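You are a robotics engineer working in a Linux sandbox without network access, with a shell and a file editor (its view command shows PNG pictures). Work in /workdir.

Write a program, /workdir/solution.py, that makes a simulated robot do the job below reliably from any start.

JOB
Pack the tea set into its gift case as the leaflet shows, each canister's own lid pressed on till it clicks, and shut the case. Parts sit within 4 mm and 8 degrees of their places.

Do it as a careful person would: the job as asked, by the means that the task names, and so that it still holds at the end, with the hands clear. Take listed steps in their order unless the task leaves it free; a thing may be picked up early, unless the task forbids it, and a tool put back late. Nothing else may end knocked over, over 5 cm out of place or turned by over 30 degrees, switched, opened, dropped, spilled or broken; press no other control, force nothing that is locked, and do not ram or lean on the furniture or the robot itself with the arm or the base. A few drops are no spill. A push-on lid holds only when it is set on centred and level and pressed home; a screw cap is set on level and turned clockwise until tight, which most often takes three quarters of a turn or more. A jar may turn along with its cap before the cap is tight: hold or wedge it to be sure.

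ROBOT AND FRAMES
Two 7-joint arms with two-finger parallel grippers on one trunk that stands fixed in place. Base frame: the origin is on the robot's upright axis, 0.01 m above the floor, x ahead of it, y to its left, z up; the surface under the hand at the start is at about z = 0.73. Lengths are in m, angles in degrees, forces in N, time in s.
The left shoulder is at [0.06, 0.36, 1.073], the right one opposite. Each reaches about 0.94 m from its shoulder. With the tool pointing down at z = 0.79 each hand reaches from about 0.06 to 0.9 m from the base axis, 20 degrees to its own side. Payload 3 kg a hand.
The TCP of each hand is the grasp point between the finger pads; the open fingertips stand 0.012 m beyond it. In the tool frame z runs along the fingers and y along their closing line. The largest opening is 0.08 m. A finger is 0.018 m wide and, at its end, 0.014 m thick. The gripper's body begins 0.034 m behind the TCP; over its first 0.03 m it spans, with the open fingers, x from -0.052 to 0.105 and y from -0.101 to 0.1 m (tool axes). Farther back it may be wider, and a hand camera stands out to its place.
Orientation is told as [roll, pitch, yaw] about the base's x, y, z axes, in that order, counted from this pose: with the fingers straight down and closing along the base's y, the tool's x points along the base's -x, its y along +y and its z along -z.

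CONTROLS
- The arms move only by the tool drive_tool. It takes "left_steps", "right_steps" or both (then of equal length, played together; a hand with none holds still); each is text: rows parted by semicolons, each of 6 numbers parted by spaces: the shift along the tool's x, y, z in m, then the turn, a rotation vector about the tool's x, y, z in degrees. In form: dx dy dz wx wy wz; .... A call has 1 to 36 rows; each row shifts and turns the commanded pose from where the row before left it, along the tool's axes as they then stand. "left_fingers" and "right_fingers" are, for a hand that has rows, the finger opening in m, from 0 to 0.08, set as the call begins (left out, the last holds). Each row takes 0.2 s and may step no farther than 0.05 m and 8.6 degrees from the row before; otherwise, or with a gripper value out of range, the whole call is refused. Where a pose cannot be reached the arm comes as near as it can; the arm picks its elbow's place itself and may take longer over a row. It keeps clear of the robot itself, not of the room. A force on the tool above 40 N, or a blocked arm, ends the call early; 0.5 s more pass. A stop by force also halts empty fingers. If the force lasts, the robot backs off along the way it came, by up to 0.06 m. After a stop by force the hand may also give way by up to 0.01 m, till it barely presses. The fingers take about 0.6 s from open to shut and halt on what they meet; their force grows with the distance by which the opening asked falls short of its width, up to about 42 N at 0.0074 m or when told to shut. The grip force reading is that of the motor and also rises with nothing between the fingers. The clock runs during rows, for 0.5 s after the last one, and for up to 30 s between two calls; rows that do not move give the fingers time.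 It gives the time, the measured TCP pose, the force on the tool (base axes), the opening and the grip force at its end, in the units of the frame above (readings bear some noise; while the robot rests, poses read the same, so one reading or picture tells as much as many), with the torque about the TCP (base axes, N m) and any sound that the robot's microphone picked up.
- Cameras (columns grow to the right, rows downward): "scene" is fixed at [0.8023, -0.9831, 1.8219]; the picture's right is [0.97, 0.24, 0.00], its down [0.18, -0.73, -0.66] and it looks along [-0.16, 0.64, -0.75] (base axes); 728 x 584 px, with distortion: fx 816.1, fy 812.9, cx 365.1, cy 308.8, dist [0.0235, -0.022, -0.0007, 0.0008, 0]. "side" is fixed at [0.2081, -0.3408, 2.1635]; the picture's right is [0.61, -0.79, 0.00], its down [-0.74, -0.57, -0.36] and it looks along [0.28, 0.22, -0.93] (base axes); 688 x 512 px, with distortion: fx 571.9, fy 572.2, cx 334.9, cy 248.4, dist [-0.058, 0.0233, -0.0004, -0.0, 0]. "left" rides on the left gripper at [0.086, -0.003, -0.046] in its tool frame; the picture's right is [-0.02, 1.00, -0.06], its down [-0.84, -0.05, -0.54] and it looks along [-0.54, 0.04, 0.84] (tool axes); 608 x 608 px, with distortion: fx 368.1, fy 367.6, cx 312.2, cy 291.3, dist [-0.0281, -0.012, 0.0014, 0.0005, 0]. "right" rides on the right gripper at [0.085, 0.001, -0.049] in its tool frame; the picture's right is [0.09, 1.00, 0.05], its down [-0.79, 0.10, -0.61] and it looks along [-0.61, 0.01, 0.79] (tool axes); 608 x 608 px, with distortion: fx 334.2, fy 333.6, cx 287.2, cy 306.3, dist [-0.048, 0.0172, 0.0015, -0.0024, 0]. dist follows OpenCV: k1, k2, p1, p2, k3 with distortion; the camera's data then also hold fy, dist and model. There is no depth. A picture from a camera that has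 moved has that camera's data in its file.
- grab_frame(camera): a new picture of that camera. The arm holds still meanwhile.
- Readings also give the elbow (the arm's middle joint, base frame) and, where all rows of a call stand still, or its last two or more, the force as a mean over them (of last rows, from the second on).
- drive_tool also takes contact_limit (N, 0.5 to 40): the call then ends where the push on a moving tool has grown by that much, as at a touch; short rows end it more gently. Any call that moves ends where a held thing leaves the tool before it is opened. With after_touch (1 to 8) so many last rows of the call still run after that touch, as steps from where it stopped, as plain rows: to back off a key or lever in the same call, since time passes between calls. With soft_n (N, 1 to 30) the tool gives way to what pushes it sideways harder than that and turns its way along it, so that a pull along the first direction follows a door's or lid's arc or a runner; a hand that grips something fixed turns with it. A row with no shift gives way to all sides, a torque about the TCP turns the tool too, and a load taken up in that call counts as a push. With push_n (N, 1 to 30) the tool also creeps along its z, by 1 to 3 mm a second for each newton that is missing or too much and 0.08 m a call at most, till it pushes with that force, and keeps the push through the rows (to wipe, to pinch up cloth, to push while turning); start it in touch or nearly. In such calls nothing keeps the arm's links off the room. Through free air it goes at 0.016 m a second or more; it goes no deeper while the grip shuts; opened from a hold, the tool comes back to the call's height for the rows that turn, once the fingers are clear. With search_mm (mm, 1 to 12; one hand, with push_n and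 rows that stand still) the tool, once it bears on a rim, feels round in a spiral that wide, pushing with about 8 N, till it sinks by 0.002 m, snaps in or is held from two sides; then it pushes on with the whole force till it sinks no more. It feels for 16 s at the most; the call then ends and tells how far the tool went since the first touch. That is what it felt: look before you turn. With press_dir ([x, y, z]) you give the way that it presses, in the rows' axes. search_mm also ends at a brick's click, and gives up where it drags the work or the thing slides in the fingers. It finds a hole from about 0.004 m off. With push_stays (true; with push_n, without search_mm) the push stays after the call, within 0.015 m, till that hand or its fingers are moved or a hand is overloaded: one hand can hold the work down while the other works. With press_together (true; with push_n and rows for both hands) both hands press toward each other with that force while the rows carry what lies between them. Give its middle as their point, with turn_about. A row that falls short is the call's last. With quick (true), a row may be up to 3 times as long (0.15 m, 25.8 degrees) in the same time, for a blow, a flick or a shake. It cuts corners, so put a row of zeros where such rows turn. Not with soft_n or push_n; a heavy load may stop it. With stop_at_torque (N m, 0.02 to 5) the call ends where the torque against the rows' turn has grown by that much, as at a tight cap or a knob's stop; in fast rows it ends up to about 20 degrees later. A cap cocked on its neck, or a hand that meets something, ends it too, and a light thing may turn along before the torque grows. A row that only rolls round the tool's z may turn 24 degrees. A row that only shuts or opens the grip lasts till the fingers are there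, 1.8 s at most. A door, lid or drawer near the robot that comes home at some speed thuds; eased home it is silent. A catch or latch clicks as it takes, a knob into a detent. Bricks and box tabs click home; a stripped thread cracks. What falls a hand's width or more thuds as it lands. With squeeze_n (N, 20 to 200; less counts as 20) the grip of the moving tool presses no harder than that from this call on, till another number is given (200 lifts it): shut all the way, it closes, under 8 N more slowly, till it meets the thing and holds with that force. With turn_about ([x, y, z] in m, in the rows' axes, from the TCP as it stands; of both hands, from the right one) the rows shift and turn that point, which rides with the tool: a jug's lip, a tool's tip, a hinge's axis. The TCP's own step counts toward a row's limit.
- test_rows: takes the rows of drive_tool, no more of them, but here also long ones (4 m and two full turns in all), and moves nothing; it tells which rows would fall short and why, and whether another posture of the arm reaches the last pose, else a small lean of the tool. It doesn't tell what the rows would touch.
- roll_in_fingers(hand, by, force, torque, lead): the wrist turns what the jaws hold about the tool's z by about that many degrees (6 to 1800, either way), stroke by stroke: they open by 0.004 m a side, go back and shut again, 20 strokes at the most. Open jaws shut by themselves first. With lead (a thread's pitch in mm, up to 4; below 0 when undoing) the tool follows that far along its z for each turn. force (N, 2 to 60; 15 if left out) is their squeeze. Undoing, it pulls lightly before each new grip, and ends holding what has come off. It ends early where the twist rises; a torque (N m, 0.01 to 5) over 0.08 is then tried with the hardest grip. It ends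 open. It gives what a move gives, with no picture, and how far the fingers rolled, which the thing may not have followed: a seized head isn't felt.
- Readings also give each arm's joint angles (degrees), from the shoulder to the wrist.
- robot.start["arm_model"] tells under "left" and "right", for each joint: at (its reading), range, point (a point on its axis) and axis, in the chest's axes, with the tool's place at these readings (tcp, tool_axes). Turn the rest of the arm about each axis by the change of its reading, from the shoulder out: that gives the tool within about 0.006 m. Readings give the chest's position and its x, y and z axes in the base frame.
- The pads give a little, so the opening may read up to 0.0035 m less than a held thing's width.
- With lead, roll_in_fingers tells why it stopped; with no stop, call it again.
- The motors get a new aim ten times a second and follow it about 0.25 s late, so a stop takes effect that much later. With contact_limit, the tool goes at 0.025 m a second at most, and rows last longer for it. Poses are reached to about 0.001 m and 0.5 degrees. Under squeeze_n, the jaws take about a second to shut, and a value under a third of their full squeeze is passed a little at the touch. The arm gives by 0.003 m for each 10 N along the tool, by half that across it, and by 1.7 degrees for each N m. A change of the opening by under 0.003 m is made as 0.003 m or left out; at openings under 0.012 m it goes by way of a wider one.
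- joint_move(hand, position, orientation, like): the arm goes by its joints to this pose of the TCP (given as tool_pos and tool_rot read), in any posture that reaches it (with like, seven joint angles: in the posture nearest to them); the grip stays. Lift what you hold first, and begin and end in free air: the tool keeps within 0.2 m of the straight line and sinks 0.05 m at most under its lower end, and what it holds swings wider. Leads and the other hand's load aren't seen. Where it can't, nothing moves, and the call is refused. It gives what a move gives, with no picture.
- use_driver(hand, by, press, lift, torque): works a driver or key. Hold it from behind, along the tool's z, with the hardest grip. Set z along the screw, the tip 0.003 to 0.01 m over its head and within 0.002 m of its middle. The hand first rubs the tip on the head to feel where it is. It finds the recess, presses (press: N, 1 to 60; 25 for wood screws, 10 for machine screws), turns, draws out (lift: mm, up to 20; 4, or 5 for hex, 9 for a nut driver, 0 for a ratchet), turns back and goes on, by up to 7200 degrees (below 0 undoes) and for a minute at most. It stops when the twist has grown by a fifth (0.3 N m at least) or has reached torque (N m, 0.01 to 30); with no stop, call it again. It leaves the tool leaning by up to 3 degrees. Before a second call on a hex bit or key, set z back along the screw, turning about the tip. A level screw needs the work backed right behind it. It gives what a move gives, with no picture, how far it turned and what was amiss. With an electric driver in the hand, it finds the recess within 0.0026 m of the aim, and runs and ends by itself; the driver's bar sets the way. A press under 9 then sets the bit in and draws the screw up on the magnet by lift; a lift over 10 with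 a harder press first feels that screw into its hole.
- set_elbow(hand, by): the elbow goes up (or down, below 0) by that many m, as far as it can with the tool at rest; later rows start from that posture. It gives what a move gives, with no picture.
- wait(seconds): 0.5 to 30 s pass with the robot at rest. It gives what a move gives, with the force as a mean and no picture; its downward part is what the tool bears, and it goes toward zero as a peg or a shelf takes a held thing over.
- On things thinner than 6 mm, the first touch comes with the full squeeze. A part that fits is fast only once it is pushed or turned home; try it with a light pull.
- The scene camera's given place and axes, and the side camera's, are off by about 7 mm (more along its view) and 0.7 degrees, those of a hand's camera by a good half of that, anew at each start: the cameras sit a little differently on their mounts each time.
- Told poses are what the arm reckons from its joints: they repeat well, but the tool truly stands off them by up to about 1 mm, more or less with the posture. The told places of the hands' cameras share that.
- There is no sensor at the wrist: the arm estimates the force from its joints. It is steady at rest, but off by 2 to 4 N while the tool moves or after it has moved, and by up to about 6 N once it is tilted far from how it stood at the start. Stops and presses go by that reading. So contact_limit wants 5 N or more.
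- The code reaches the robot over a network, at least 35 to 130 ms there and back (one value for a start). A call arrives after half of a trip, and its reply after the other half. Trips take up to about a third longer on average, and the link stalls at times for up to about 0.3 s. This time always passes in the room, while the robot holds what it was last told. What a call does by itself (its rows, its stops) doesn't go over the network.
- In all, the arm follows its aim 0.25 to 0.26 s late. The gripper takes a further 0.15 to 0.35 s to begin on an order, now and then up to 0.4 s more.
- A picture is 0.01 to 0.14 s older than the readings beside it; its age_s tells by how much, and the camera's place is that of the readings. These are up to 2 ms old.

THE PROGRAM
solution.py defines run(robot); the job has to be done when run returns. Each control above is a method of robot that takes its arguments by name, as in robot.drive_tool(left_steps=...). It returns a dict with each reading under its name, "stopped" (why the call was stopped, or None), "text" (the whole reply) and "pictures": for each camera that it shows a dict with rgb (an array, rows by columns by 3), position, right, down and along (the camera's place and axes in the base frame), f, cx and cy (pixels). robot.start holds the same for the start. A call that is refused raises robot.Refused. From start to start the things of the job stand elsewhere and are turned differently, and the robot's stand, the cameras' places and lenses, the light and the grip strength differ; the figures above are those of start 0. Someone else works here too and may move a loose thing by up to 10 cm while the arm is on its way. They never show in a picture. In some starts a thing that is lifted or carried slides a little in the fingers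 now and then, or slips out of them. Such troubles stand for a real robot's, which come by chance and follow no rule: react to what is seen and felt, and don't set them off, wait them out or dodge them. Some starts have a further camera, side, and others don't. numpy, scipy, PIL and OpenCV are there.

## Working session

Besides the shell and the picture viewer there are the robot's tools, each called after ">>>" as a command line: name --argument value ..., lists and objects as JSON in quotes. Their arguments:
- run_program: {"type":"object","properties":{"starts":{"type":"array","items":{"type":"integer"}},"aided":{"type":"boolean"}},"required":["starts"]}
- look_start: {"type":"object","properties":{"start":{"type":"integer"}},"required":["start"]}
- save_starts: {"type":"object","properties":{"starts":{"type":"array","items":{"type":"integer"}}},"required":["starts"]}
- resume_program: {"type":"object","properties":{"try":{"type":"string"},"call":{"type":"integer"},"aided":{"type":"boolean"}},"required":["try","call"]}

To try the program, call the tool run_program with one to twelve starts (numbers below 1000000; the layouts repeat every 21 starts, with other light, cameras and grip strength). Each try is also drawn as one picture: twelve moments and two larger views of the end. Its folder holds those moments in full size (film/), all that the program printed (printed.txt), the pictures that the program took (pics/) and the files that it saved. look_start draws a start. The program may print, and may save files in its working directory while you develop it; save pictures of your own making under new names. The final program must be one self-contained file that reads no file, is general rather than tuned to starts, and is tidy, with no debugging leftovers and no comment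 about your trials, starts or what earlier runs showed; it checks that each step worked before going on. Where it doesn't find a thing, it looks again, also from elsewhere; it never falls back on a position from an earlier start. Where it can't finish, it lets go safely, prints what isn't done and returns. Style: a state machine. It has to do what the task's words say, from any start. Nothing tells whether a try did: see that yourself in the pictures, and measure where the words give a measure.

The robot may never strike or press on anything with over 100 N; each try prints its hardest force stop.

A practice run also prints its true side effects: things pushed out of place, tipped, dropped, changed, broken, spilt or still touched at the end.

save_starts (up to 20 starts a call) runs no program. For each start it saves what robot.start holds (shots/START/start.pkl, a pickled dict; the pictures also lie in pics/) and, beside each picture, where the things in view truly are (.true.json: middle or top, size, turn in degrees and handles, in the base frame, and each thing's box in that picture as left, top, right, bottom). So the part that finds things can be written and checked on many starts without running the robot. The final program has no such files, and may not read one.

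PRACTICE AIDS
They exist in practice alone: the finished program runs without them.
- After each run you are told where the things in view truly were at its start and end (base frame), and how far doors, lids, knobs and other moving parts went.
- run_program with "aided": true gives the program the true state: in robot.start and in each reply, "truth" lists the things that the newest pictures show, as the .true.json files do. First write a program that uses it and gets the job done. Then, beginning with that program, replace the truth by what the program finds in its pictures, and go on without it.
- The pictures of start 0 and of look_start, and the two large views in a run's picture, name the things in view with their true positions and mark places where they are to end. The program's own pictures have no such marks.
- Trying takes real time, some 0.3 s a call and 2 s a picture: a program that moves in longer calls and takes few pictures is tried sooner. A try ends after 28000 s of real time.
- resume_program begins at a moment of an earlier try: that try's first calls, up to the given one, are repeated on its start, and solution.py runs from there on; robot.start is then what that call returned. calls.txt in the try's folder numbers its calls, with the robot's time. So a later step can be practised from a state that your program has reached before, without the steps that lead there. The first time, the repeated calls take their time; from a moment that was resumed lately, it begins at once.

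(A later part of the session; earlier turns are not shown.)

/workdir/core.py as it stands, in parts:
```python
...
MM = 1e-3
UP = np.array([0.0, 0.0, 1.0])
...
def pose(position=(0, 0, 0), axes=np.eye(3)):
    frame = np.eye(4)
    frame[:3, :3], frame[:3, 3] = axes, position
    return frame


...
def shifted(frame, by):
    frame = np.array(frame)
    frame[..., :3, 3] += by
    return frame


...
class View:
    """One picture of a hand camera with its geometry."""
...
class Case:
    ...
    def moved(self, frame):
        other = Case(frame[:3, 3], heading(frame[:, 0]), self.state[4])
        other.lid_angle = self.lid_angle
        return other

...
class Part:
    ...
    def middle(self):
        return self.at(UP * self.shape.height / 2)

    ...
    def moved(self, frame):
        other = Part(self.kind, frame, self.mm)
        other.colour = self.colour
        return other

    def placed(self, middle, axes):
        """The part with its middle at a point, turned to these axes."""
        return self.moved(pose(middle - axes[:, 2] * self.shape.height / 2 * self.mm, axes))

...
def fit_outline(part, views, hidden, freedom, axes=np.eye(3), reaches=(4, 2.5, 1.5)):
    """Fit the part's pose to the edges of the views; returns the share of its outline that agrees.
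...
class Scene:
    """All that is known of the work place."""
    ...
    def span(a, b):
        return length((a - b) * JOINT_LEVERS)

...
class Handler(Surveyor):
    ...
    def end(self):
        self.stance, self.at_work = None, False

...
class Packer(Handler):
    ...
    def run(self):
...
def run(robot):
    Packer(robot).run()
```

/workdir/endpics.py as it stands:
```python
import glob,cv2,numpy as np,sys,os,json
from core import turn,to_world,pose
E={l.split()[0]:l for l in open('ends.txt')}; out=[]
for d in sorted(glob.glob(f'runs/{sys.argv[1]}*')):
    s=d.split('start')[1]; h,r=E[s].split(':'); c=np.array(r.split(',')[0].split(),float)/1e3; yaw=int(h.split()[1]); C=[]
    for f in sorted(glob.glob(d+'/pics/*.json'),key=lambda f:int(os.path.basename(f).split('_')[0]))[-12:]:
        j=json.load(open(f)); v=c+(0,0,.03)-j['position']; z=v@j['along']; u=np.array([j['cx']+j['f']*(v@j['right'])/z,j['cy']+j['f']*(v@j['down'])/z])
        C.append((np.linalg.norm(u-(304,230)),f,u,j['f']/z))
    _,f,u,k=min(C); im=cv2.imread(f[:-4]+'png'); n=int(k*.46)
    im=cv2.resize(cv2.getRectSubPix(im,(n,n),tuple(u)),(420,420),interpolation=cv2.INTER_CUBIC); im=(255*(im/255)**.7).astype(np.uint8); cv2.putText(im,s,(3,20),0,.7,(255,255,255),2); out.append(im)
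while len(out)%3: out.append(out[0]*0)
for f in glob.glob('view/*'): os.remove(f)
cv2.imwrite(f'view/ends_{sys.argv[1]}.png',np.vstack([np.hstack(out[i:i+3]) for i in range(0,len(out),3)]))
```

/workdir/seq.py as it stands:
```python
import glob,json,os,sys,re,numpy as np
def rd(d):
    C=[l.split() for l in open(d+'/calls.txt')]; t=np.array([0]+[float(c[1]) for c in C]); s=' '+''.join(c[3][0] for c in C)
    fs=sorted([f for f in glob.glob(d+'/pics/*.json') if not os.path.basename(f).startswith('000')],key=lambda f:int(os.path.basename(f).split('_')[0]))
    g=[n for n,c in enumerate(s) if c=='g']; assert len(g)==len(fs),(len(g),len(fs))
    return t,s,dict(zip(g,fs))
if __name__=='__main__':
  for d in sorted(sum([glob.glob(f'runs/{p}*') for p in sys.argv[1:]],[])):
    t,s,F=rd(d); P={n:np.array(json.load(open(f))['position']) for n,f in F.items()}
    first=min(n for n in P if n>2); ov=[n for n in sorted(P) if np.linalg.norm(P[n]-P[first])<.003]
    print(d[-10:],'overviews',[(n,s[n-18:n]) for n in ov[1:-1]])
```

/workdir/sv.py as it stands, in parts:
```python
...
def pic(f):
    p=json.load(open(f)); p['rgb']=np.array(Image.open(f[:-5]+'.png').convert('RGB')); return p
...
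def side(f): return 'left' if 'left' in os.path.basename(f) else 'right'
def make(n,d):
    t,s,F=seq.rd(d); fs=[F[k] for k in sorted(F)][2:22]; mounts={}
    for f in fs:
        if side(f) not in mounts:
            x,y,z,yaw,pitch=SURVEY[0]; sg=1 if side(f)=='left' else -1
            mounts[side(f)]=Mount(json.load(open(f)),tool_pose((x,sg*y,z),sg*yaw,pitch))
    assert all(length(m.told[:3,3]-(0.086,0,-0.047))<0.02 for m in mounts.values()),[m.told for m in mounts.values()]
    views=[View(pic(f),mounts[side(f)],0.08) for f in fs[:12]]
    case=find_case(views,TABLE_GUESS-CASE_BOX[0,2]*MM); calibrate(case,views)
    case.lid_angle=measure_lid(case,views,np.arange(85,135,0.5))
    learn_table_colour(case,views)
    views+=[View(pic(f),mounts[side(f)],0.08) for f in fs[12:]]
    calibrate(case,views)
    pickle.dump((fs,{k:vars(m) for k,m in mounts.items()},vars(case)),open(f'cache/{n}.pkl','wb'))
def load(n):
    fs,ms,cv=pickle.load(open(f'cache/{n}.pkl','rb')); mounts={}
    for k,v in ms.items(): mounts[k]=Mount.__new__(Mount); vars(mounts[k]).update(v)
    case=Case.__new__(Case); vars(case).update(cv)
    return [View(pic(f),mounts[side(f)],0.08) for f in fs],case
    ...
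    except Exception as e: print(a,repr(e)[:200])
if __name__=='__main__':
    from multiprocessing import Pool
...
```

View /workdir/view/ends_044.png

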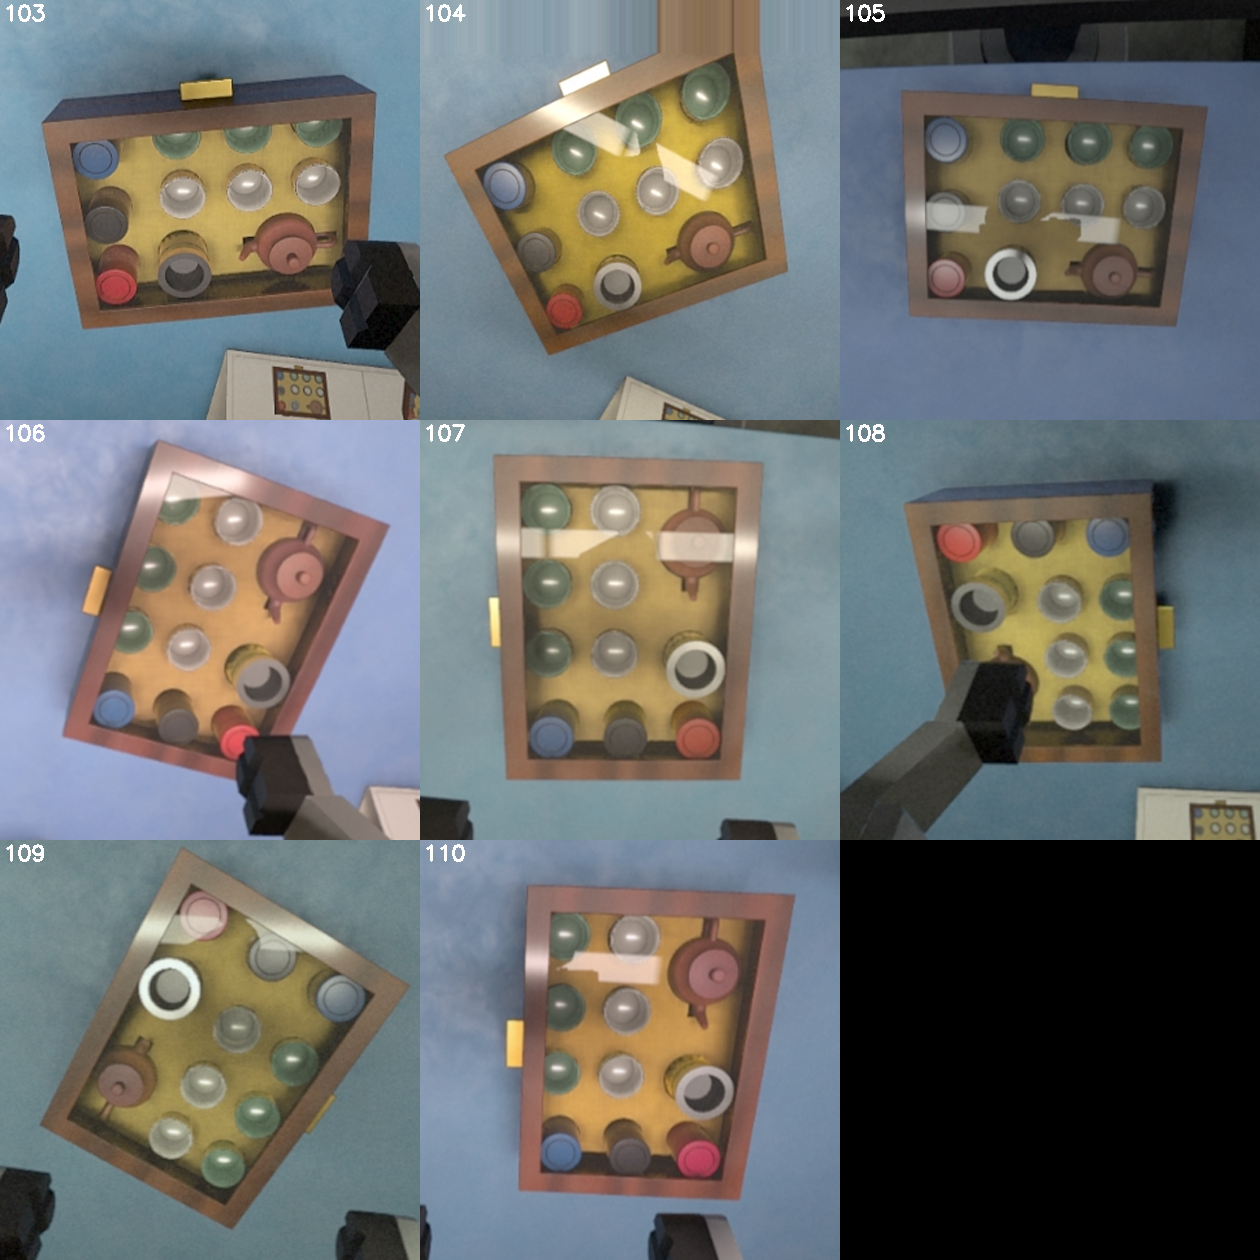

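```bash
cd /workdir; head -3 runs/044_start108/calls.txt; grep -i -c -E "stop|force" runs/044_start108/calls.txt; python3 - <<'EOF'
import seq,re,numpy as np
t,s,F=seq.rd('runs/044_start108'); d=np.diff(t,prepend=0)
for m in re.finditer(r'gdgd+',s):
    a,b=m.span(); print(a,m.group(),d[a+3:b].round(1).tolist())
EOF
```

```text
1 0.1 s grab_frame
2 0.2 s grab_frame
3 1.3 s drive_tool
0
88 gdgddd [2.1, 1.7, 1.8]
98 gdgddd [4.4, 1.3, 1.6]
105 gdgddd [2.3, 1.7, 1.7]
112 gdgddd [4.1, 1.5, 1.8]
130 gdgddd [1.5, 1.6, 1.8]
139 gdgddd [4.3, 1.6, 1.5]
161 gdgddd [1.5, 1.1, 1.8]
170 gdgddd [4.3, 2.0, 1.5]
189 gdgddd [1.6, 1.7, 1.7]
196 gdgddd [4.2, 1.1, 1.6]
203 gdgdd [1.1, 1.5]
249 gdgddd [1.6, 1.7, 1.7]
257 gdgddd [4.6, 1.5, 1.5]
264 gdgddd [1.6, 1.7, 1.7]
271 gdgddd [4.6, 1.3, 1.6]
278 gdgddd [1.7, 1.6, 1.8]
285 gdgddd [3.9, 1.4, 1.6]
293 gdgddd [1.7, 1.6, 1.8]
301 gdgddd [4.1, 1.7, 1.6]
312 gdgddd [1.6, 1.7, 1.7]
320 gdgddd [4.3, 2.0, 1.6]
340 gdgddd [2.4, 1.7, 1.7]
356 gdgddd [2.2, 1.9, 1.7]
365 gdgddd [4.3, 1.3, 1.6]
373 gdgddd [2.3, 1.7, 1.7]
381 gdgddd [4.1, 1.4, 1.6]
390 gdgddd [3.0, 1.8, 1.8]
400 gdgddd [4.3, 1.4, 1.5]
415 gdgddd [1.6, 1.7, 1.7]
423 gdgdddddddd [4.4, 1.3, 1.6, 1.5, 2.3, 1.2, 1.0, 1.6]
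447 gdgddd [1.7, 1.4, 1.9]
456 gdgdddddddd [4.3, 1.3, 1.6, 1.6, 1.9, 2.2, 1.1, 1.3]
483 gdgddd [1.6, 1.7, 1.7]
492 gdgdddddddd [4.3, 1.4, 1.6, 1.5, 2.2, 2.2, 1.1, 1.2]
```

>>> run_program --starts '[111,112,113,114,115,117,118,122]'

```text
start 111: the program ran to its end; ended at 1006 s after 578 calls; force stops 0; side effects: none; picture: runs/045_start111/film.png
truly, at the start (base frame, m): wooden gift case middle [0.538, 0.008, 0.765], turned 155.0 degrees; small clay teapot middle [0.429, 0.246, 0.772], turned -159.0 degrees; small clay lid middle [0.604, 0.363, 0.761], turned -28.0 degrees; green serving beaker middle [0.377, -0.198, 0.776], turned 139.0 degrees; tea strainer middle [0.397, -0.342, 0.762], turned 70.0 degrees; white tasting cup middle [0.815, 0.06, 0.769], turned 74.0 degrees; white tasting cup middle [0.931, -0.176, 0.769], turned 37.0 degrees; white tasting cup middle [0.78, -0.052, 0.769], turned 46.0 degrees; green tasting cup middle [0.785, 0.387, 0.769], turned 26.0 degrees; green tasting cup middle [0.624, 0.217, 0.769], turned -46.0 degrees; green tasting cup middle [0.511, 0.351, 0.769], turned 57.0 degrees; red tea canister middle [0.751, 0.21, 0.778], turned -122.0 degrees; black tea canister middle [0.618, -0.336, 0.778], turned -53.0 degrees; blue tea canister middle [0.767, -0.137, 0.778], turned 37.0 degrees; red canister lid middle [0.73, -0.246, 0.757], turned -82.0 degrees; black canister lid middle [0.69, -0.38, 0.757], turned -155.0 degrees
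truly, at the end (base frame, m): wooden gift case middle [0.459, 0.01, 0.765], turned 170.0 degrees; small clay teapot middle [0.526, -0.067, 0.782], turned 170.0 degrees; small clay lid middle [0.525, -0.067, 0.812], turned -78.0 degrees; green serving beaker middle [0.41, -0.049, 0.786], turned -91.0 degrees; tea strainer middle [0.41, -0.049, 0.808], turned 80.0 degrees; white tasting cup middle [0.498, 0.014, 0.779], turned -106.0 degrees; white tasting cup middle [0.429, 0.028, 0.779], turned -86.0 degrees; white tasting cup middle [0.568, 0.003, 0.779], turned 26.0 degrees; green tasting cup middle [0.51, 0.08, 0.779], turned -45.0 degrees; green tasting cup middle [0.579, 0.068, 0.779], turned -96.0 degrees; green tasting cup middle [0.441, 0.091, 0.779], turned -13.0 degrees; red tea canister middle [0.338, -0.043, 0.788], turned 108.0 degrees; black tea canister middle [0.35, 0.029, 0.788], turned 96.0 degrees; blue tea canister middle [0.362, 0.1, 0.788], turned 47.0 degrees; red canister lid middle [0.338, -0.043, 0.815], turned 28.0 degrees; black canister lid middle [0.35, 0.029, 0.815], turned -105.0 degrees
Setback: the teapot is not where it was.

start 112: the program ran to its end; ended at 1081 s after 621 calls; force stops 0; side effects: none; picture: runs/045_start112/film.png
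truly, at the start (base frame, m): wooden gift case middle [0.62, -0.02, 0.746], turned -93.0 degrees; small clay teapot middle [0.464, 0.214, 0.754], turned -1.0 degrees; small clay lid middle [0.584, 0.268, 0.743], turned -157.0 degrees; green serving beaker middle [0.801, 0.261, 0.758], turned -114.0 degrees; tea strainer middle [0.82, 0.178, 0.744], turned 35.0 degrees; white tasting cup middle [0.86, 0.086, 0.751], turned -176.0 degrees; white tasting cup middle [0.706, -0.222, 0.751], turned -38.0 degrees; white tasting cup middle [0.679, 0.229, 0.751], turned 31.0 degrees; green tasting cup middle [0.424, -0.228, 0.751], turned 39.0 degrees; green tasting cup middle [0.458, -0.115, 0.751], turned 30.0 degrees; green tasting cup middle [0.861, 0.006, 0.751], turned 86.0 degrees; red tea canister middle [0.739, -0.324, 0.76], turned -47.0 degrees; black tea canister middle [0.545, -0.232, 0.76], turned 87.0 degrees; blue tea canister middle [0.408, -0.056, 0.76], turned 174.0 degrees; red canister lid middle [0.713, 0.374, 0.738], turned -107.0 degrees; black canister lid middle [0.591, -0.298, 0.738], turned 159.0 degrees
truly, at the end (base frame, m): wooden gift case middle [0.609, -0.19, 0.746], turned -102.0 degrees; small clay teapot middle [0.689, -0.127, 0.764], turned -101.0 degrees; small clay lid middle [0.689, -0.127, 0.794], turned -179.0 degrees; green serving beaker middle [0.667, -0.242, 0.768], turned 153.0 degrees; tea strainer middle [0.667, -0.241, 0.79], turned -58.0 degrees; white tasting cup middle [0.59, -0.22, 0.761], turned -148.0 degrees; white tasting cup middle [0.606, -0.152, 0.761], turned -56.0 degrees; white tasting cup middle [0.622, -0.081, 0.761], turned -39.0 degrees; green tasting cup middle [0.54, -0.136, 0.761], turned 46.0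 degrees; green tasting cup middle [0.557, -0.068, 0.761], turned -2.0 degrees; green tasting cup middle [0.526, -0.205, 0.761], turned -126.0 degrees; red tea canister middle [0.657, -0.313, 0.77], turned -88.0 degrees; black tea canister middle [0.586, -0.299, 0.77], turned 64.0 degrees; blue tea canister middle [0.515, -0.283, 0.77], turned 162.0 degrees; red canister lid middle [0.657, -0.313, 0.797], turned -151.0 degrees; black canister lid middle [0.586, -0.299, 0.797], turned 177.0 degrees
Setback: the case is not where it was.

start 113: the program ran to its end; ended at 964 s after 559 calls; force stops 0; side effects: none; picture: runs/045_start113/film.png
truly, at the start (base frame, m): wooden gift case middle [0.634, 0.05, 0.752], turned -76.0 degrees; small clay teapot middle [0.427, 0.301, 0.76], turned -15.0 degrees; small clay lid middle [0.611, 0.49, 0.748], turned -103.0 degrees; green serving beaker middle [0.394, 0.162, 0.763], turned -5.0 degrees; tea strainer middle [0.51, -0.225, 0.75], turned 79.0 degrees; white tasting cup middle [0.585, -0.221, 0.756], turned -66.0 degrees; white tasting cup middle [0.473, 0.012, 0.756], turned -32.0 degrees; white tasting cup middle [0.562, 0.333, 0.756], turned 146.0 degrees; green tasting cup middle [0.418, -0.185, 0.756], turned 104.0 degrees; green tasting cup middle [0.878, 0.059, 0.756], turned 144.0 degrees; green tasting cup middle [0.738, 0.375, 0.756], turned -172.0 degrees; red tea canister middle [0.862, 0.149, 0.765], turned 168.0 degrees; black tea canister middle [0.53, 0.45, 0.765], turned 45.0 degrees; blue tea canister middle [0.683, -0.192, 0.765], turned -78.0 degrees; red canister lid middle [0.714, 0.48, 0.744], turned 129.0 degrees; black canister lid middle [0.805, -0.236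, 0.744], turned -73.0 degrees
truly, at the end (base frame, m): wooden gift case middle [0.594, 0.05, 0.752], turned -150.0 degrees; small clay teapot middle [0.695, 0.033, 0.77], turned -149.0 degrees; small clay lid middle [0.695, 0.033, 0.8], turned -124.0 degrees; green serving beaker middle [0.594, -0.027, 0.774], turned -94.0 degrees; tea strainer middle [0.594, -0.028, 0.796], turned -51.0 degrees; white tasting cup middle [0.559, 0.045, 0.767], turned 153.0 degrees; white tasting cup middle [0.62, 0.078, 0.767], turned -45.0 degrees; white tasting cup middle [0.683, 0.115, 0.767], turned -144.0 degrees; green tasting cup middle [0.588, 0.138, 0.767], turned 113.0 degrees; green tasting cup middle [0.526, 0.102, 0.767], turned 29.0 degrees; green tasting cup middle [0.65, 0.174, 0.767], turned 168.0 degrees; red tea canister middle [0.533, -0.07, 0.776], turned 68.0 degrees; black tea canister middle [0.497, -0.006, 0.776], turned 25.0 degrees; blue tea canister middle [0.461, 0.058, 0.776], turned 102.0 degrees; red canister lid middle [0.533, -0.07, 0.803], turned 79.0 degrees; black canister lid middle [0.497, -0.006, 0.803], turned 77.0 degrees

start 114: the program ran to its end; ended at 1174 s after 657 calls; force stops 0; side effects: none; picture: runs/045_start114/film.png
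truly, at the start (base frame, m): wooden gift case middle [0.698, -0.014, 0.75], turned 152.0 degrees; small clay teapot middle [0.446, 0.218, 0.758], turned 165.0 degrees; small clay lid middle [0.553, 0.316, 0.747], turned -94.0 degrees; green serving beaker middle [0.829, 0.257, 0.761], turned -51.0 degrees; tea strainer middle [0.737, 0.194, 0.748], turned 89.0 degrees; white tasting cup middle [0.525, 0.388, 0.755], turned -143.0 degrees; white tasting cup middle [0.633, 0.214, 0.755], turned -40.0 degrees; white tasting cup middle [0.686, 0.351, 0.755], turned -173.0 degrees; green tasting cup middle [0.381, -0.16, 0.755], turned -120.0 degrees; green tasting cup middle [0.667, -0.234, 0.755], turned -61.0 degrees; green tasting cup middle [0.428, -0.068, 0.755], turned 169.0 degrees; red tea canister middle [0.496, -0.348, 0.763], turned -111.0 degrees; black tea canister middle [0.937, -0.211, 0.763], turned -112.0 degrees; blue tea canister middle [0.81, 0.377, 0.763], turned 78.0 degrees; red canister lid middle [0.539, -0.233, 0.743], turned -173.0 degrees; black canister lid middle [0.707, -0.288, 0.743], turned -23.0 degrees
truly, at the end (base frame, m): wooden gift case middle [0.616, 0.146, 0.75], turned -163.0 degrees; small clay teapot middle [0.708, 0.109, 0.768], turned -164.0 degrees; small clay lid middle [0.709, 0.109, 0.797], turned -88.0 degrees; green serving beaker middle [0.598, 0.073, 0.771], turned -164.0 degrees; tea strainer middle [0.598, 0.073, 0.794], turned 80.0 degrees; white tasting cup middle [0.583, 0.15, 0.765], turned -88.0 degrees; white tasting cup middle [0.649, 0.168, 0.765], turned 16.0 degrees; white tasting cup middle [0.715, 0.188, 0.765], turned -107.0 degrees; green tasting cup middle [0.696, 0.251, 0.765], turned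 -94.0 degrees; green tasting cup middle [0.563, 0.212, 0.765], turned 12.0 degrees; green tasting cup middle [0.63, 0.231, 0.765], turned 146.0 degrees; red tea canister middle [0.531, 0.047, 0.773], turned -65.0 degrees; black tea canister middle [0.511, 0.115, 0.773], turned 110.0 degrees; blue tea canister middle [0.491, 0.183, 0.773], turned 54.0 degrees; red canister lid middle [0.531, 0.047, 0.8], turned -166.0 degrees; black canister lid middle [0.511, 0.115, 0.8], turned 10.0 degrees
Setback: the teapot is not where it was.
Setback: the right hand did not get to its grip: stopped in row 11 (right hand): the force on the tool changed by as much as was asked; the commanded pose now lies on the row's line, as far along as the tool got.

start 115: the program ran to its end; ended at 1127 s after 644 calls; force stops 0; side effects: none; picture: runs/045_start115/film.png
truly, at the start (base frame, m): wooden gift case middle [0.811, -0.107, 0.754], turned -1.0 degrees; small clay teapot middle [0.525, 0.091, 0.762], turned -80.0 degrees; small clay lid middle [0.693, 0.124, 0.751], turned 101.0 degrees; green serving beaker middle [0.581, 0.212, 0.765], turned -100.0 degrees; tea strainer middle [0.414, -0.381, 0.752], turned -71.0 degrees; white tasting cup middle [0.776, 0.234, 0.758], turned 14.0 degrees; white tasting cup middle [0.404, -0.096, 0.758], turned 164.0 degrees; white tasting cup middle [0.805, -0.32, 0.758], turned 69.0 degrees; green tasting cup middle [0.668, -0.28, 0.758], turned -161.0 degrees; green tasting cup middle [0.51, -0.011, 0.758], turned 96.0 degrees; green tasting cup middle [0.511, -0.193, 0.758], turned 100.0 degrees; red tea canister middle [0.471, 0.171, 0.767], turned -34.0 degrees; black tea canister middle [0.661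, 0.28, 0.767], turned 53.0 degrees; blue tea canister middle [0.6, -0.124, 0.767], turned 112.0 degrees; red canister lid middle [0.621, -0.412, 0.746], turned 82.0 degrees; black canister lid middle [0.6, -0.318, 0.746], turned -121.0 degrees
truly, at the end (base frame, m): wooden gift case middle [0.651, -0.108, 0.754], turned -16.0 degrees; small clay teapot middle [0.594, -0.026, 0.772], turned -15.0 degrees; small clay lid middle [0.594, -0.026, 0.801], turned 107.0 degrees; green serving beaker middle [0.704, -0.055, 0.775], turned 44.0 degrees; tea strainer middle [0.705, -0.055, 0.797], turned -120.0 degrees; white tasting cup middle [0.678, -0.128, 0.768], turned 91.0 degrees; white tasting cup middle [0.546, -0.09, 0.768], turned -142.0 degrees; white tasting cup middle [0.612, -0.109, 0.768], turned 72.0 degrees; green tasting cup middle [0.592, -0.172, 0.768], turned 61.0 degrees; green tasting cup middle [0.66, -0.191, 0.768], turned 100.0 degrees; green tasting cup middle [0.529, -0.154, 0.768], turned 48.0 degrees; red tea canister middle [0.775, -0.069, 0.777], turned -100.0 degrees; black tea canister middle [0.755, -0.137, 0.777], turned -123.0 degrees; blue tea canister middle [0.736, -0.205, 0.777], turned 97.0 degrees; red canister lid middle [0.775, -0.069, 0.805], turned 117.0 degrees; black canister lid middle [0.755, -0.137, 0.804], turned -136.0 degrees
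Setback: the clay lid is not where it was.

start 117: the program ran to its end; ended at 1400 s after 747 calls; force stops 0; side effects: none; picture: runs/045_start117/film.png
truly, at the start (base frame, m): wooden gift case middle [0.788, -0.151, 0.751], turned 85.0 degrees; small clay teapot middle [0.49, 0.203, 0.758], turned 25.0 degrees; small clay lid middle [0.741, -0.388, 0.747], turned 154.0 degrees; green serving beaker middle [0.401, -0.272, 0.761], turned -70.0 degrees; tea strainer middle [0.809, 0.241, 0.748], turned 36.0 degrees; white tasting cup middle [0.387, -0.176, 0.755], turned -19.0 degrees; white tasting cup middle [0.664, 0.129, 0.755], turned 52.0 degrees; white tasting cup middle [0.673, 0.283, 0.755], turned -111.0 degrees; green tasting cup middle [0.553, 0.006, 0.755], turned -155.0 degrees; green tasting cup middle [0.558, -0.257, 0.755], turned 75.0 degrees; green tasting cup middle [0.745, 0.089, 0.755], turned -50.0 degrees; red tea canister middle [0.539, -0.14, 0.763], turned 101.0 degrees; black tea canister middle [0.376, -0.002, 0.763], turned -174.0 degrees; blue tea canister middle [0.731, -0.485, 0.763], turned -148.0 degrees; red canister lid middle [0.415, -0.361, 0.743], turned 113.0 degrees; black canister lid middle [0.544, 0.318, 0.743], turned -81.0 degrees
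truly, at the end (base frame, m): wooden gift case middle [0.588, 0.09, 0.751], turned -171.0 degrees; small clay teapot middle [0.672, 0.042, 0.768], turned -170.0 degrees; small clay lid middle [0.673, 0.042, 0.796], turned -167.0 degrees; green serving beaker middle [0.563, 0.021, 0.771], turned -21.0 degrees; tea strainer middle [0.563, 0.021, 0.793], turned 6.0 degrees; white tasting cup middle [0.688, 0.118, 0.764], turned 30.0 degrees; white tasting cup middle [0.555, 0.096, 0.764], turned 41.0 degrees; white tasting cup middle [0.622, 0.108, 0.764], turned 177.0 degrees; green tasting cup middle [0.611, 0.17, 0.764], turned -35.0 degrees; green tasting cup middle [0.546, 0.158, 0.764], turned -176.0 degrees; green tasting cup middle [0.678, 0.18, 0.764], turned -15.0 degrees; red tea canister middle [0.495, 0.004, 0.773], turned -159.0 degrees; black tea canister middle [0.484, 0.073, 0.773], turned -155.0 degrees; blue tea canister middle [0.473, 0.141, 0.773], turned 108.0 degrees; red canister lid middle [0.495, 0.004, 0.799], turned 163.0 degrees; black canister lid middle [0.484, 0.073, 0.799], turned -131.0 degrees
Setback: the green cup is not where it was.
Setback: the white cup is not in the fingers.
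Setback: the case is not where it was.

start 118: the program ran to its end; ended at 1153 s after 608 calls; force stops 0; side effects: none; picture: runs/045_start118/film.png
truly, at the start (base frame, m): wooden gift case middle [0.615, 0.007, 0.751], turned -61.0 degrees; small clay teapot middle [0.387, 0.225, 0.759], turned 95.0 degrees; small clay lid middle [0.88, -0.063, 0.748], turned -80.0 degrees; green serving beaker middle [0.588, 0.235, 0.762], turned -28.0 degrees; tea strainer middle [0.378, 0.084, 0.749], turned 37.0 degrees; white tasting cup middle [0.794, 0.219, 0.756], turned -39.0 degrees; white tasting cup middle [0.804, -0.243, 0.756], turned -77.0 degrees; white tasting cup middle [0.881, 0.041, 0.756], turned -78.0 degrees; green tasting cup middle [0.562, -0.261, 0.756], turned -77.0 degrees; green tasting cup middle [0.478, 0.336, 0.756], turned -165.0 degrees; green tasting cup middle [0.694, 0.274, 0.756], turned 56.0 degrees; red tea canister middle [0.41, 0.459, 0.764], turned -13.0 degrees; black tea canister middle [0.667, 0.33, 0.764], turned 46.0 degrees; blue tea canister middle [0.409, -0.22, 0.764], turned -9.0 degrees; red canister lid middle [0.739, 0.462, 0.743], turned -109.0 degrees; black canister lid middle [0.35, -0.223, 0.743], turned -114.0 degrees
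truly, at the end (base frame, m): wooden gift case middle [0.576, -0.113, 0.751], turned -151.0 degrees; small clay teapot middle [0.676, -0.131, 0.769], turned -150.0 degrees; small clay lid middle [0.675, -0.131, 0.799], turned 179.0 degrees; green serving beaker middle [0.575, -0.19, 0.772], turned -69.0 degrees; tea strainer middle [0.575, -0.19, 0.795], turned 36.0 degrees; white tasting cup middle [0.664, -0.05, 0.766], turned -60.0 degrees; white tasting cup middle [0.604, -0.084, 0.766], turned -28.0 degrees; white tasting cup middle [0.542, -0.119, 0.766], turned 111.0 degrees; green tasting cup middle [0.571, -0.028, 0.766], turned -53.0 degrees; green tasting cup middle [0.51, -0.061, 0.766], turned 164.0 degrees; green tasting cup middle [0.633, 0.007, 0.766], turned 75.0 degrees; red tea canister middle [0.515, -0.229, 0.774], turned 35.0 degrees; black tea canister middle [0.479, -0.166, 0.774], turned 35.0 degrees; blue tea canister middle [0.446, -0.104, 0.774], turned -20.0 degrees; red canister lid middle [0.515, -0.229, 0.801], turned -151.0 degrees; black canister lid middle [0.479, -0.166, 0.801], turned -65.0 degrees
Setback: the green cup is not where it was.

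start 122: the program ran to its end; ended at 1225 s after 657 calls; force stops 0; side effects: none; picture: runs/045_start122/film.png
truly, at the start (base frame, m): wooden gift case middle [0.659, -0.039, 0.764], turned 158.0 degrees; small clay teapot middle [0.542, 0.205, 0.771], turned -85.0 degrees; small clay lid middle [0.791, 0.437, 0.76], turned 112.0 degrees; green serving beaker middle [0.404, 0.276, 0.775], turned 50.0 degrees; tea strainer middle [0.613, -0.428, 0.761], turned -62.0 degrees; white tasting cup middle [0.765, 0.127, 0.768], turned -19.0 degrees; white tasting cup middle [0.746, 0.253, 0.768], turned 114.0 degrees; white tasting cup middle [0.443, -0.313, 0.768], turned 118.0 degrees; green tasting cup middle [0.41, 0.381, 0.768], turned 56.0 degrees; green tasting cup middle [0.895, -0.215, 0.768], turned -42.0 degrees; green tasting cup middle [0.625, -0.281, 0.768], turned -5.0 degrees; red tea canister middle [0.63, 0.147, 0.777], turned -48.0 degrees; black tea canister middle [0.688, -0.378, 0.777], turned -42.0 degrees; blue tea canister middle [0.61, -0.359, 0.777], turned 26.0 degrees; red canister lid middle [0.885, -0.402, 0.755], turned 142.0 degrees; black canister lid middle [0.651, 0.259, 0.755], turned 125.0 degrees
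truly, at the end (base frame, m): wooden gift case middle [0.538, -0.12, 0.764], turned 158.0 degrees; small clay teapot middle [0.588, -0.211, 0.781], turned 159.0 degrees; small clay lid middle [0.589, -0.211, 0.812], turned 60.0 degrees; green serving beaker middle [0.478, -0.168, 0.785], turned 98.0 degrees; tea strainer middle [0.477, -0.168, 0.808], turned 136.0 degrees; white tasting cup middle [0.512, -0.097, 0.778], turned -60.0 degrees; white tasting cup middle [0.578, -0.123, 0.778], turned 92.0 degrees; white tasting cup middle [0.645, -0.149, 0.778], turned 65.0 degrees; green tasting cup middle [0.603, -0.061, 0.778], turned -30.0 degrees; green tasting cup middle [0.536, -0.035, 0.778], turned -113.0 degrees; green tasting cup middle [0.669, -0.087, 0.778], turned -143.0 degrees; red tea canister middle [0.407, -0.146, 0.787], turned -115.0 degrees; black tea canister middle [0.434, -0.078, 0.787], turned -14.0 degrees; blue tea canister middle [0.46, -0.01, 0.787], turned 24.0 degrees; red canister lid middle [0.407, -0.146, 0.815], turned -50.0 degrees; black canister lid middle [0.434, -0.078, 0.815], turned 44.0 degrees
Setback: the strainer is not in the fingers.
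Setback: the red canister is not where it was.
```

```bash
cd /workdir && sed -i -E '/^(11[1-8]|122) /d' ends.txt && cat >> ends.txt <<'EOF'
111 170 170: 459 10 765,526 -67 782,525 -67 812,410 -49 786,410 -49 808,498 14 779,429 28 779,568 3 779,510 80 779,579 68 779,441 91 779,338 -43 788,350 29 788,362 100 788,338 -43 815,350 29 815
112 -102 -101: 609 -190 746,689 -127 764,689 -127 794,667 -242 768,667 -241 790,590 -220 761,606 -152 761,622 -81 761,540 -136 761,557 -68 761,526 -205 761,657 -313 770,586 -299 770,515 -283 770,657 -313 797,586 -299 797
113 -150 -149: 594 50 752,695 33 770,695 33 800,594 -27 774,594 -28 796,559 45 767,620 78 767,683 115 767,588 138 767,526 102 767,650 174 767,533 -70 776,497 -6 776,461 58 776,533 -70 803,497 -6 803
114 -163 -164: 616 146 750,708 109 768,709 109 797,598 73 771,598 73 794,583 150 765,649 168 765,715 188 765,696 251 765,563 212 765,630 231 765,531 47 773,511 115 773,491 183 773,531 47 800,511 115 800
115 -16 -15: 651 -108 754,594 -26 772,594 -26 801,704 -55 775,705 -55 797,678 -128 768,546 -90 768,612 -109 768,592 -172 768,660 -191 768,529 -154 768,775 -69 777,755 -137 777,736 -205 777,775 -69 805,755 -137 804
117 -171 -170: 588 90 751,672 42 768,673 42 796,563 21 771,563 21 793,688 118 764,555 96 764,622 108 764,611 170 764,546 158 764,678 180 764,495 4 773,484 73 773,473 141 773,495 4 799,484 73 799
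118 -151 -150: 576 -113 751,676 -131 769,675 -131 799,575 -190 772,575 -190 795,664 -50 766,604 -84 766,542 -119 766,571 -28 766,510 -61 766,633 7 766,515 -229 774,479 -166 774,446 -104 774,515 -229 801,479 -166 801
122 158 159: 538 -120 764,588 -211 781,589 -211 812,478 -168 785,477 -168 808,512 -97 778,578 -123 778,645 -149 778,603 -61 778,536 -35 778,669 -87 778,407 -146 787,434 -78 787,460 -10 787,407 -146 815,434 -78 815
EOF
python3 chk.py 111 112 113 114 115 117 118 122; python3 endpics.py 045; python3 seq.py 045
```

```text
111 scale 1.005 wells 11 max xy off 2.0 mm max z off 0.7 mm lids z [0.2 0.2] teapot turn 0
    case pose fitted within its rounding: max 1.5 mm (cup)
112 scale 1.008 wells 11 max xy off 3.0 mm max z off 1.1 mm lids z [1.1 1.1] teapot turn 1
    case pose fitted within its rounding: max 2.5 mm (cup)
113 scale 1.019 wells 11 max xy off 3.4 mm max z off 0.7 mm lids z [0.5 0.5] teapot turn 1
    case pose fitted within its rounding: max 2.7 mm (cup)
114 scale 0.993 wells 11 max xy off 2.6 mm max z off 1.1 mm lids z [0.8 0.8] teapot turn -1
    case pose fitted within its rounding: max 1.5 mm (teapot)
115 scale 0.987 wells 11 max xy off 3.1 mm max z off 2.1 mm lids z [2.1 1.1] teapot turn 1
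    case pose fitted within its rounding: max 2.2 mm (cup)
117 scale 0.961 wells 11 max xy off 2.3 mm max z off 0.5 mm lids z [0.4 0.4] teapot turn 1
    case pose fitted within its rounding: max 1.2 mm (cup)
118 scale 1.000 wells 11 max xy off 2.5 mm max z off 1.0 mm lids z [0.5 0.5] teapot turn 1
    case pose fitted within its rounding: max 1.8 mm (cup)
122 scale 1.020 wells 11 max xy off 2.6 mm max z off 0.9 mm lids z [0.5 0.5] teapot turn 1
    case pose fitted within its rounding: max 1.8 mm (cup)
5_start111 overviews [(131, 'jjgdgdddjjjjjgddjj')]
5_start112 overviews [(128, 'gdddjddddgjjgddjjj')]
5_start113 overviews []
5_start114 overviews [(157, 'gdgdddjjjjgdgddjjj'), (413, 'dddjjjjgdgdddjjjjj')]
5_start115 overviews [(247, 'jddddgjjjjgdgddjjj')]
5_start117 overviews [(134, 'ddjddddgjjjjjgddjj'), (328, 'jgjgjgjgjgdgdddddj'), (530, 'jjjjgdgdjddddgjjjj')]
5_start118 overviews [(77, 'dddjddddgjgdgddjjj')]
5_start122 overviews [(206, 'jddddgjgdgdddddjjj'), (416, 'jgjgjgjgjjjjgdgddj')]
```

View /workdir/view/ends_045.png

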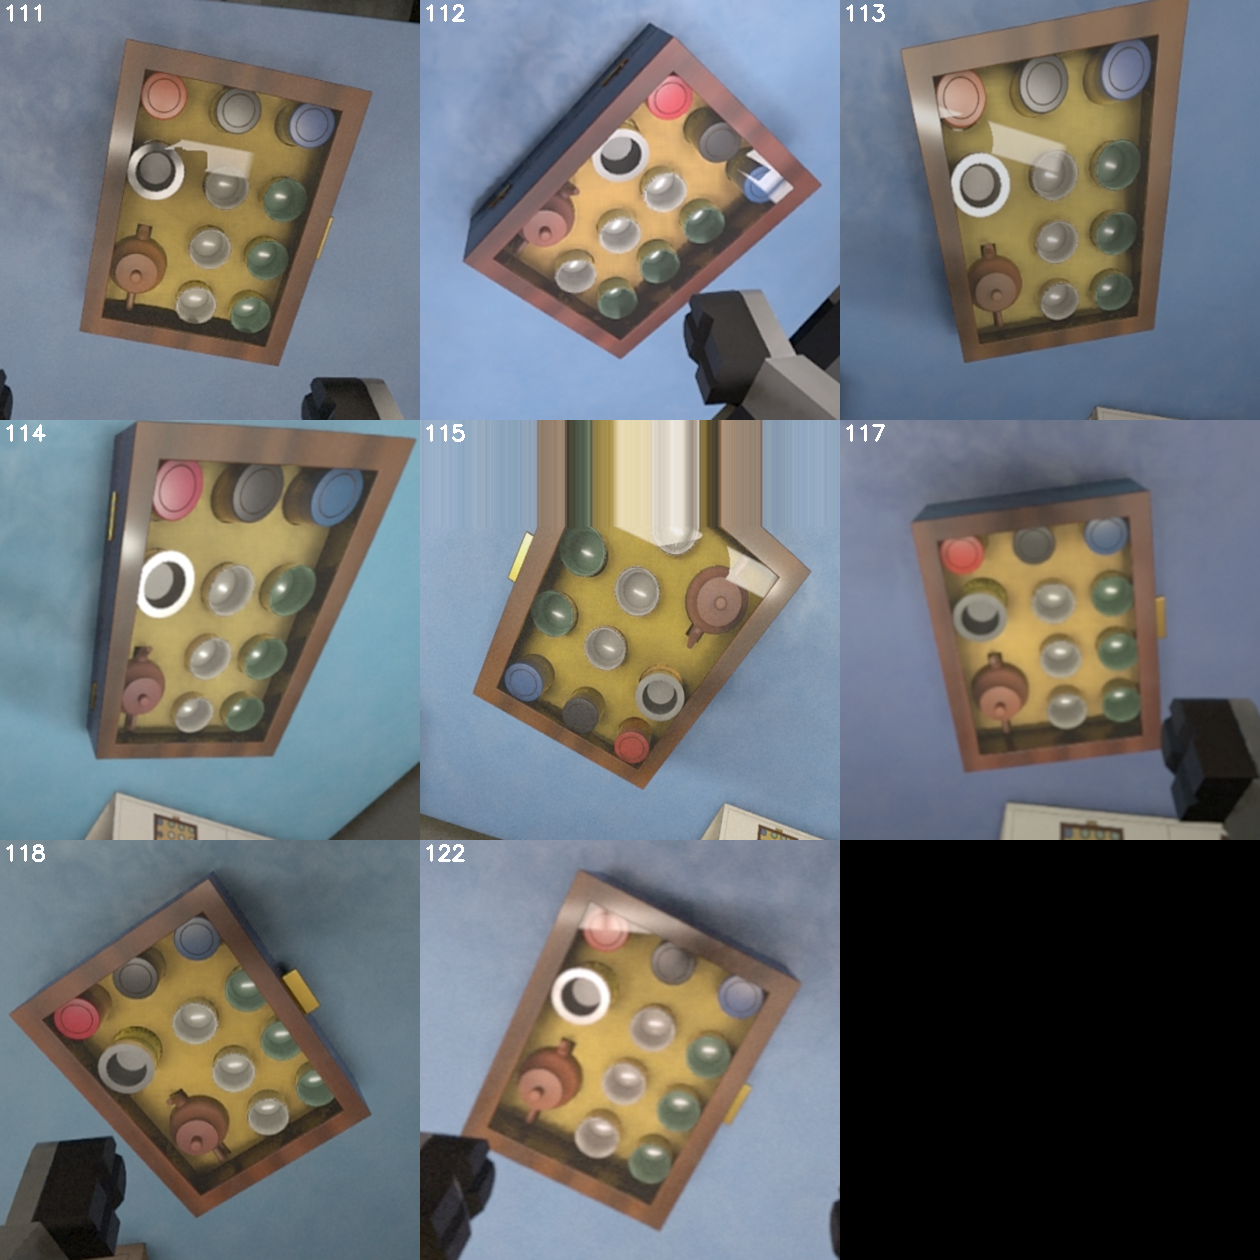

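```bash
cd /workdir && md5sum solution.py bak/final_v3.py; cat > t21.py <<'EOF'
"""Heights of the three lids in the last review of each v3 run."""
import sv, seq, glob, re, os, sys
from core import *
def job(d):
    n=int(d.split('start')[1])
    if not os.path.exists(f'cache/{n}.pkl'): sv.make(n,d)
    views,case=sv.load(n); mounts={sv.side(f):v.mount for f,v in zip(sv.pickle.load(open(f'cache/{n}.pkl','rb'))[0],views)}
    t,s,F=seq.rd(d); last=[m.end() for m in re.finditer('gdgd{8,}',s)][-1]; stop=s.index('d',last)
    V=[View(sv.pic(F[k]),mounts[sv.side(F[k])],0.06) for k in sorted(F) if last<=k<stop]
    h,r=next(l for l in open('ends.txt') if l.startswith(f'{n} ')).split(':'); P=np.array([p.split() for p in r.split(',')],float)*MM
    lids=[Part('lid',pose(),case.mm).placed(np.append(P[k,:2],P[15,2]),np.eye(3)) for k in (11,12,13)]
    cans=[Part('canister',pose(),case.mm).placed(P[k],np.eye(3)) for k in (11,12,13)]
    out=[]
    for q in lids:
        hid=Scene([],case,None,[o for o in lids if o is not q]).parts_hide; best=[]
        for dz in (-1.5,0,1.5,3):
            p=q.moved(shifted(q.frame,UP*dz*MM)); a=fit_outline(p,V,hid,[.003,.003,.003,0,0,0]); best.append((a,p.middle[2]))
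        out.append(max(best))
    z=np.array([o[1] for o in out])/MM
    return f'{n} views {len(V)} scale {case.mm/MM:.3f} red,black,blue vs median {(z-np.median(z)).round(1)} median vs truth {np.median(z)-P[15,2]/MM:.1f} agree {np.round([o[0] for o in out],2)}'
if __name__=='__main__':
    from multiprocessing import Pool
    cv2.setNumThreads(1)
    for l in Pool(2).imap(job,sorted(glob.glob('runs/04[345]_*'))): print(l,flush=True)
EOF
export OMP_NUM_THREADS=1 OPENBLAS_NUM_THREADS=1; timeout 560 python3 t21.py
```

```text
4a8a4ac9db29abc50f69beec49c75fb6  solution.py
4a8a4ac9db29abc50f69beec49c75fb6  bak/final_v3.py
100 views 5 scale 0.977 red,black,blue vs median [ 0.1  0.  -0.3] median vs truth 0.1 agree [0.84 0.82 0.78]
102 views 5 scale 0.962 red,black,blue vs median [ 0.1 -0.5  0. ] median vs truth -0.1 agree [0.73 0.73 0.82]
95 views 5 scale 1.018 red,black,blue vs median [ 0.  -0.2  0.5] median vs truth -0.3 agree [0.77 0.8  0.72]
98 views 5 scale 0.977 red,black,blue vs median [-0.5  0.1  0. ] median vs truth -0.7 agree [0.59 0.6  0.71]
99 views 5 scale 1.004 red,black,blue vs median [ 0.8  0.  -0.1] median vs truth 0.6 agree [0.7  0.76 0.73]
103 views 5 scale 1.054 red,black,blue vs median [-0.   0.4  0. ] median vs truth -0.1 agree [0.81 0.87 0.84]
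104 views 5 scale 0.985 red,black,blue vs median [ 0.  -0.1  0.6] median vs truth -0.1 agree [0.78 0.83 0.76]
105 views 5 scale 0.985 red,black,blue vs median [ 0.  -0.5  1.2] median vs truth 0.9 agree [0.82 0.81 0.85]
106 views 5 scale 1.049 red,black,blue vs median [ 0.  -0.4  0.3] median vs truth 0.6 agree [0.85 0.84 0.81]
107 views 5 scale 1.079 red,black,blue vs median [-0.3  0.2  0. ] median vs truth -0.4 agree [0.74 0.84 0.81]
108 views 5 scale 1.027 red,black,blue vs median [ 0.   0.2 -0.3] median vs truth 1.0 agree [0.76 0.8  0.69]
109 views 5 scale 1.069 red,black,blue vs median [ 0.1 -0.3  0. ] median vs truth 0.2 agree [0.75 0.81 0.74]
110 views 5 scale 1.047 red,black,blue vs median [ 1.1  0.  -0.6] median vs truth 1.3 agree [0.79 0.84 0.78]
111 views 5 scale 1.003 red,black,blue vs median [-0.2  0.   0.1] median vs truth 0.4 agree [0.78 0.8  0.79]
112 views 5 scale 1.005 red,black,blue vs median [-0.5  0.   0.3] median vs truth -0.3 agree [0.8  0.74 0.71]
113 views 5 scale 1.018 red,black,blue vs median [ 0.8  0.  -0.3] median vs truth 0.8 agree [0.73 0.73 0.78]
114 views 5 scale 0.990 red,black,blue vs median [-0.   0.   0.2] median vs truth 0.6 agree [0.75 0.77 0.79]
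115 views 5 scale 0.986 red,black,blue vs median [ 1.5  0.  -0. ] median vs truth -1.0 agree [0.85 0.81 0.82]
117 views 5 scale 0.960 red,black,blue vs median [ 0.  -0.5  0.1] median vs truth -0.6 agree [0.76 0.81 0.79]
118 views 5 scale 1.002 red,black,blue vs median [ 1.2 -0.4  0. ] median vs truth 0.7 agree [0.66 0.75 0.75]
122 views 5 scale 1.021 red,black,blue vs median [ 0.5  0.  -0.3] median vs truth -0.2 agree [0.82 0.84 0.78]
```

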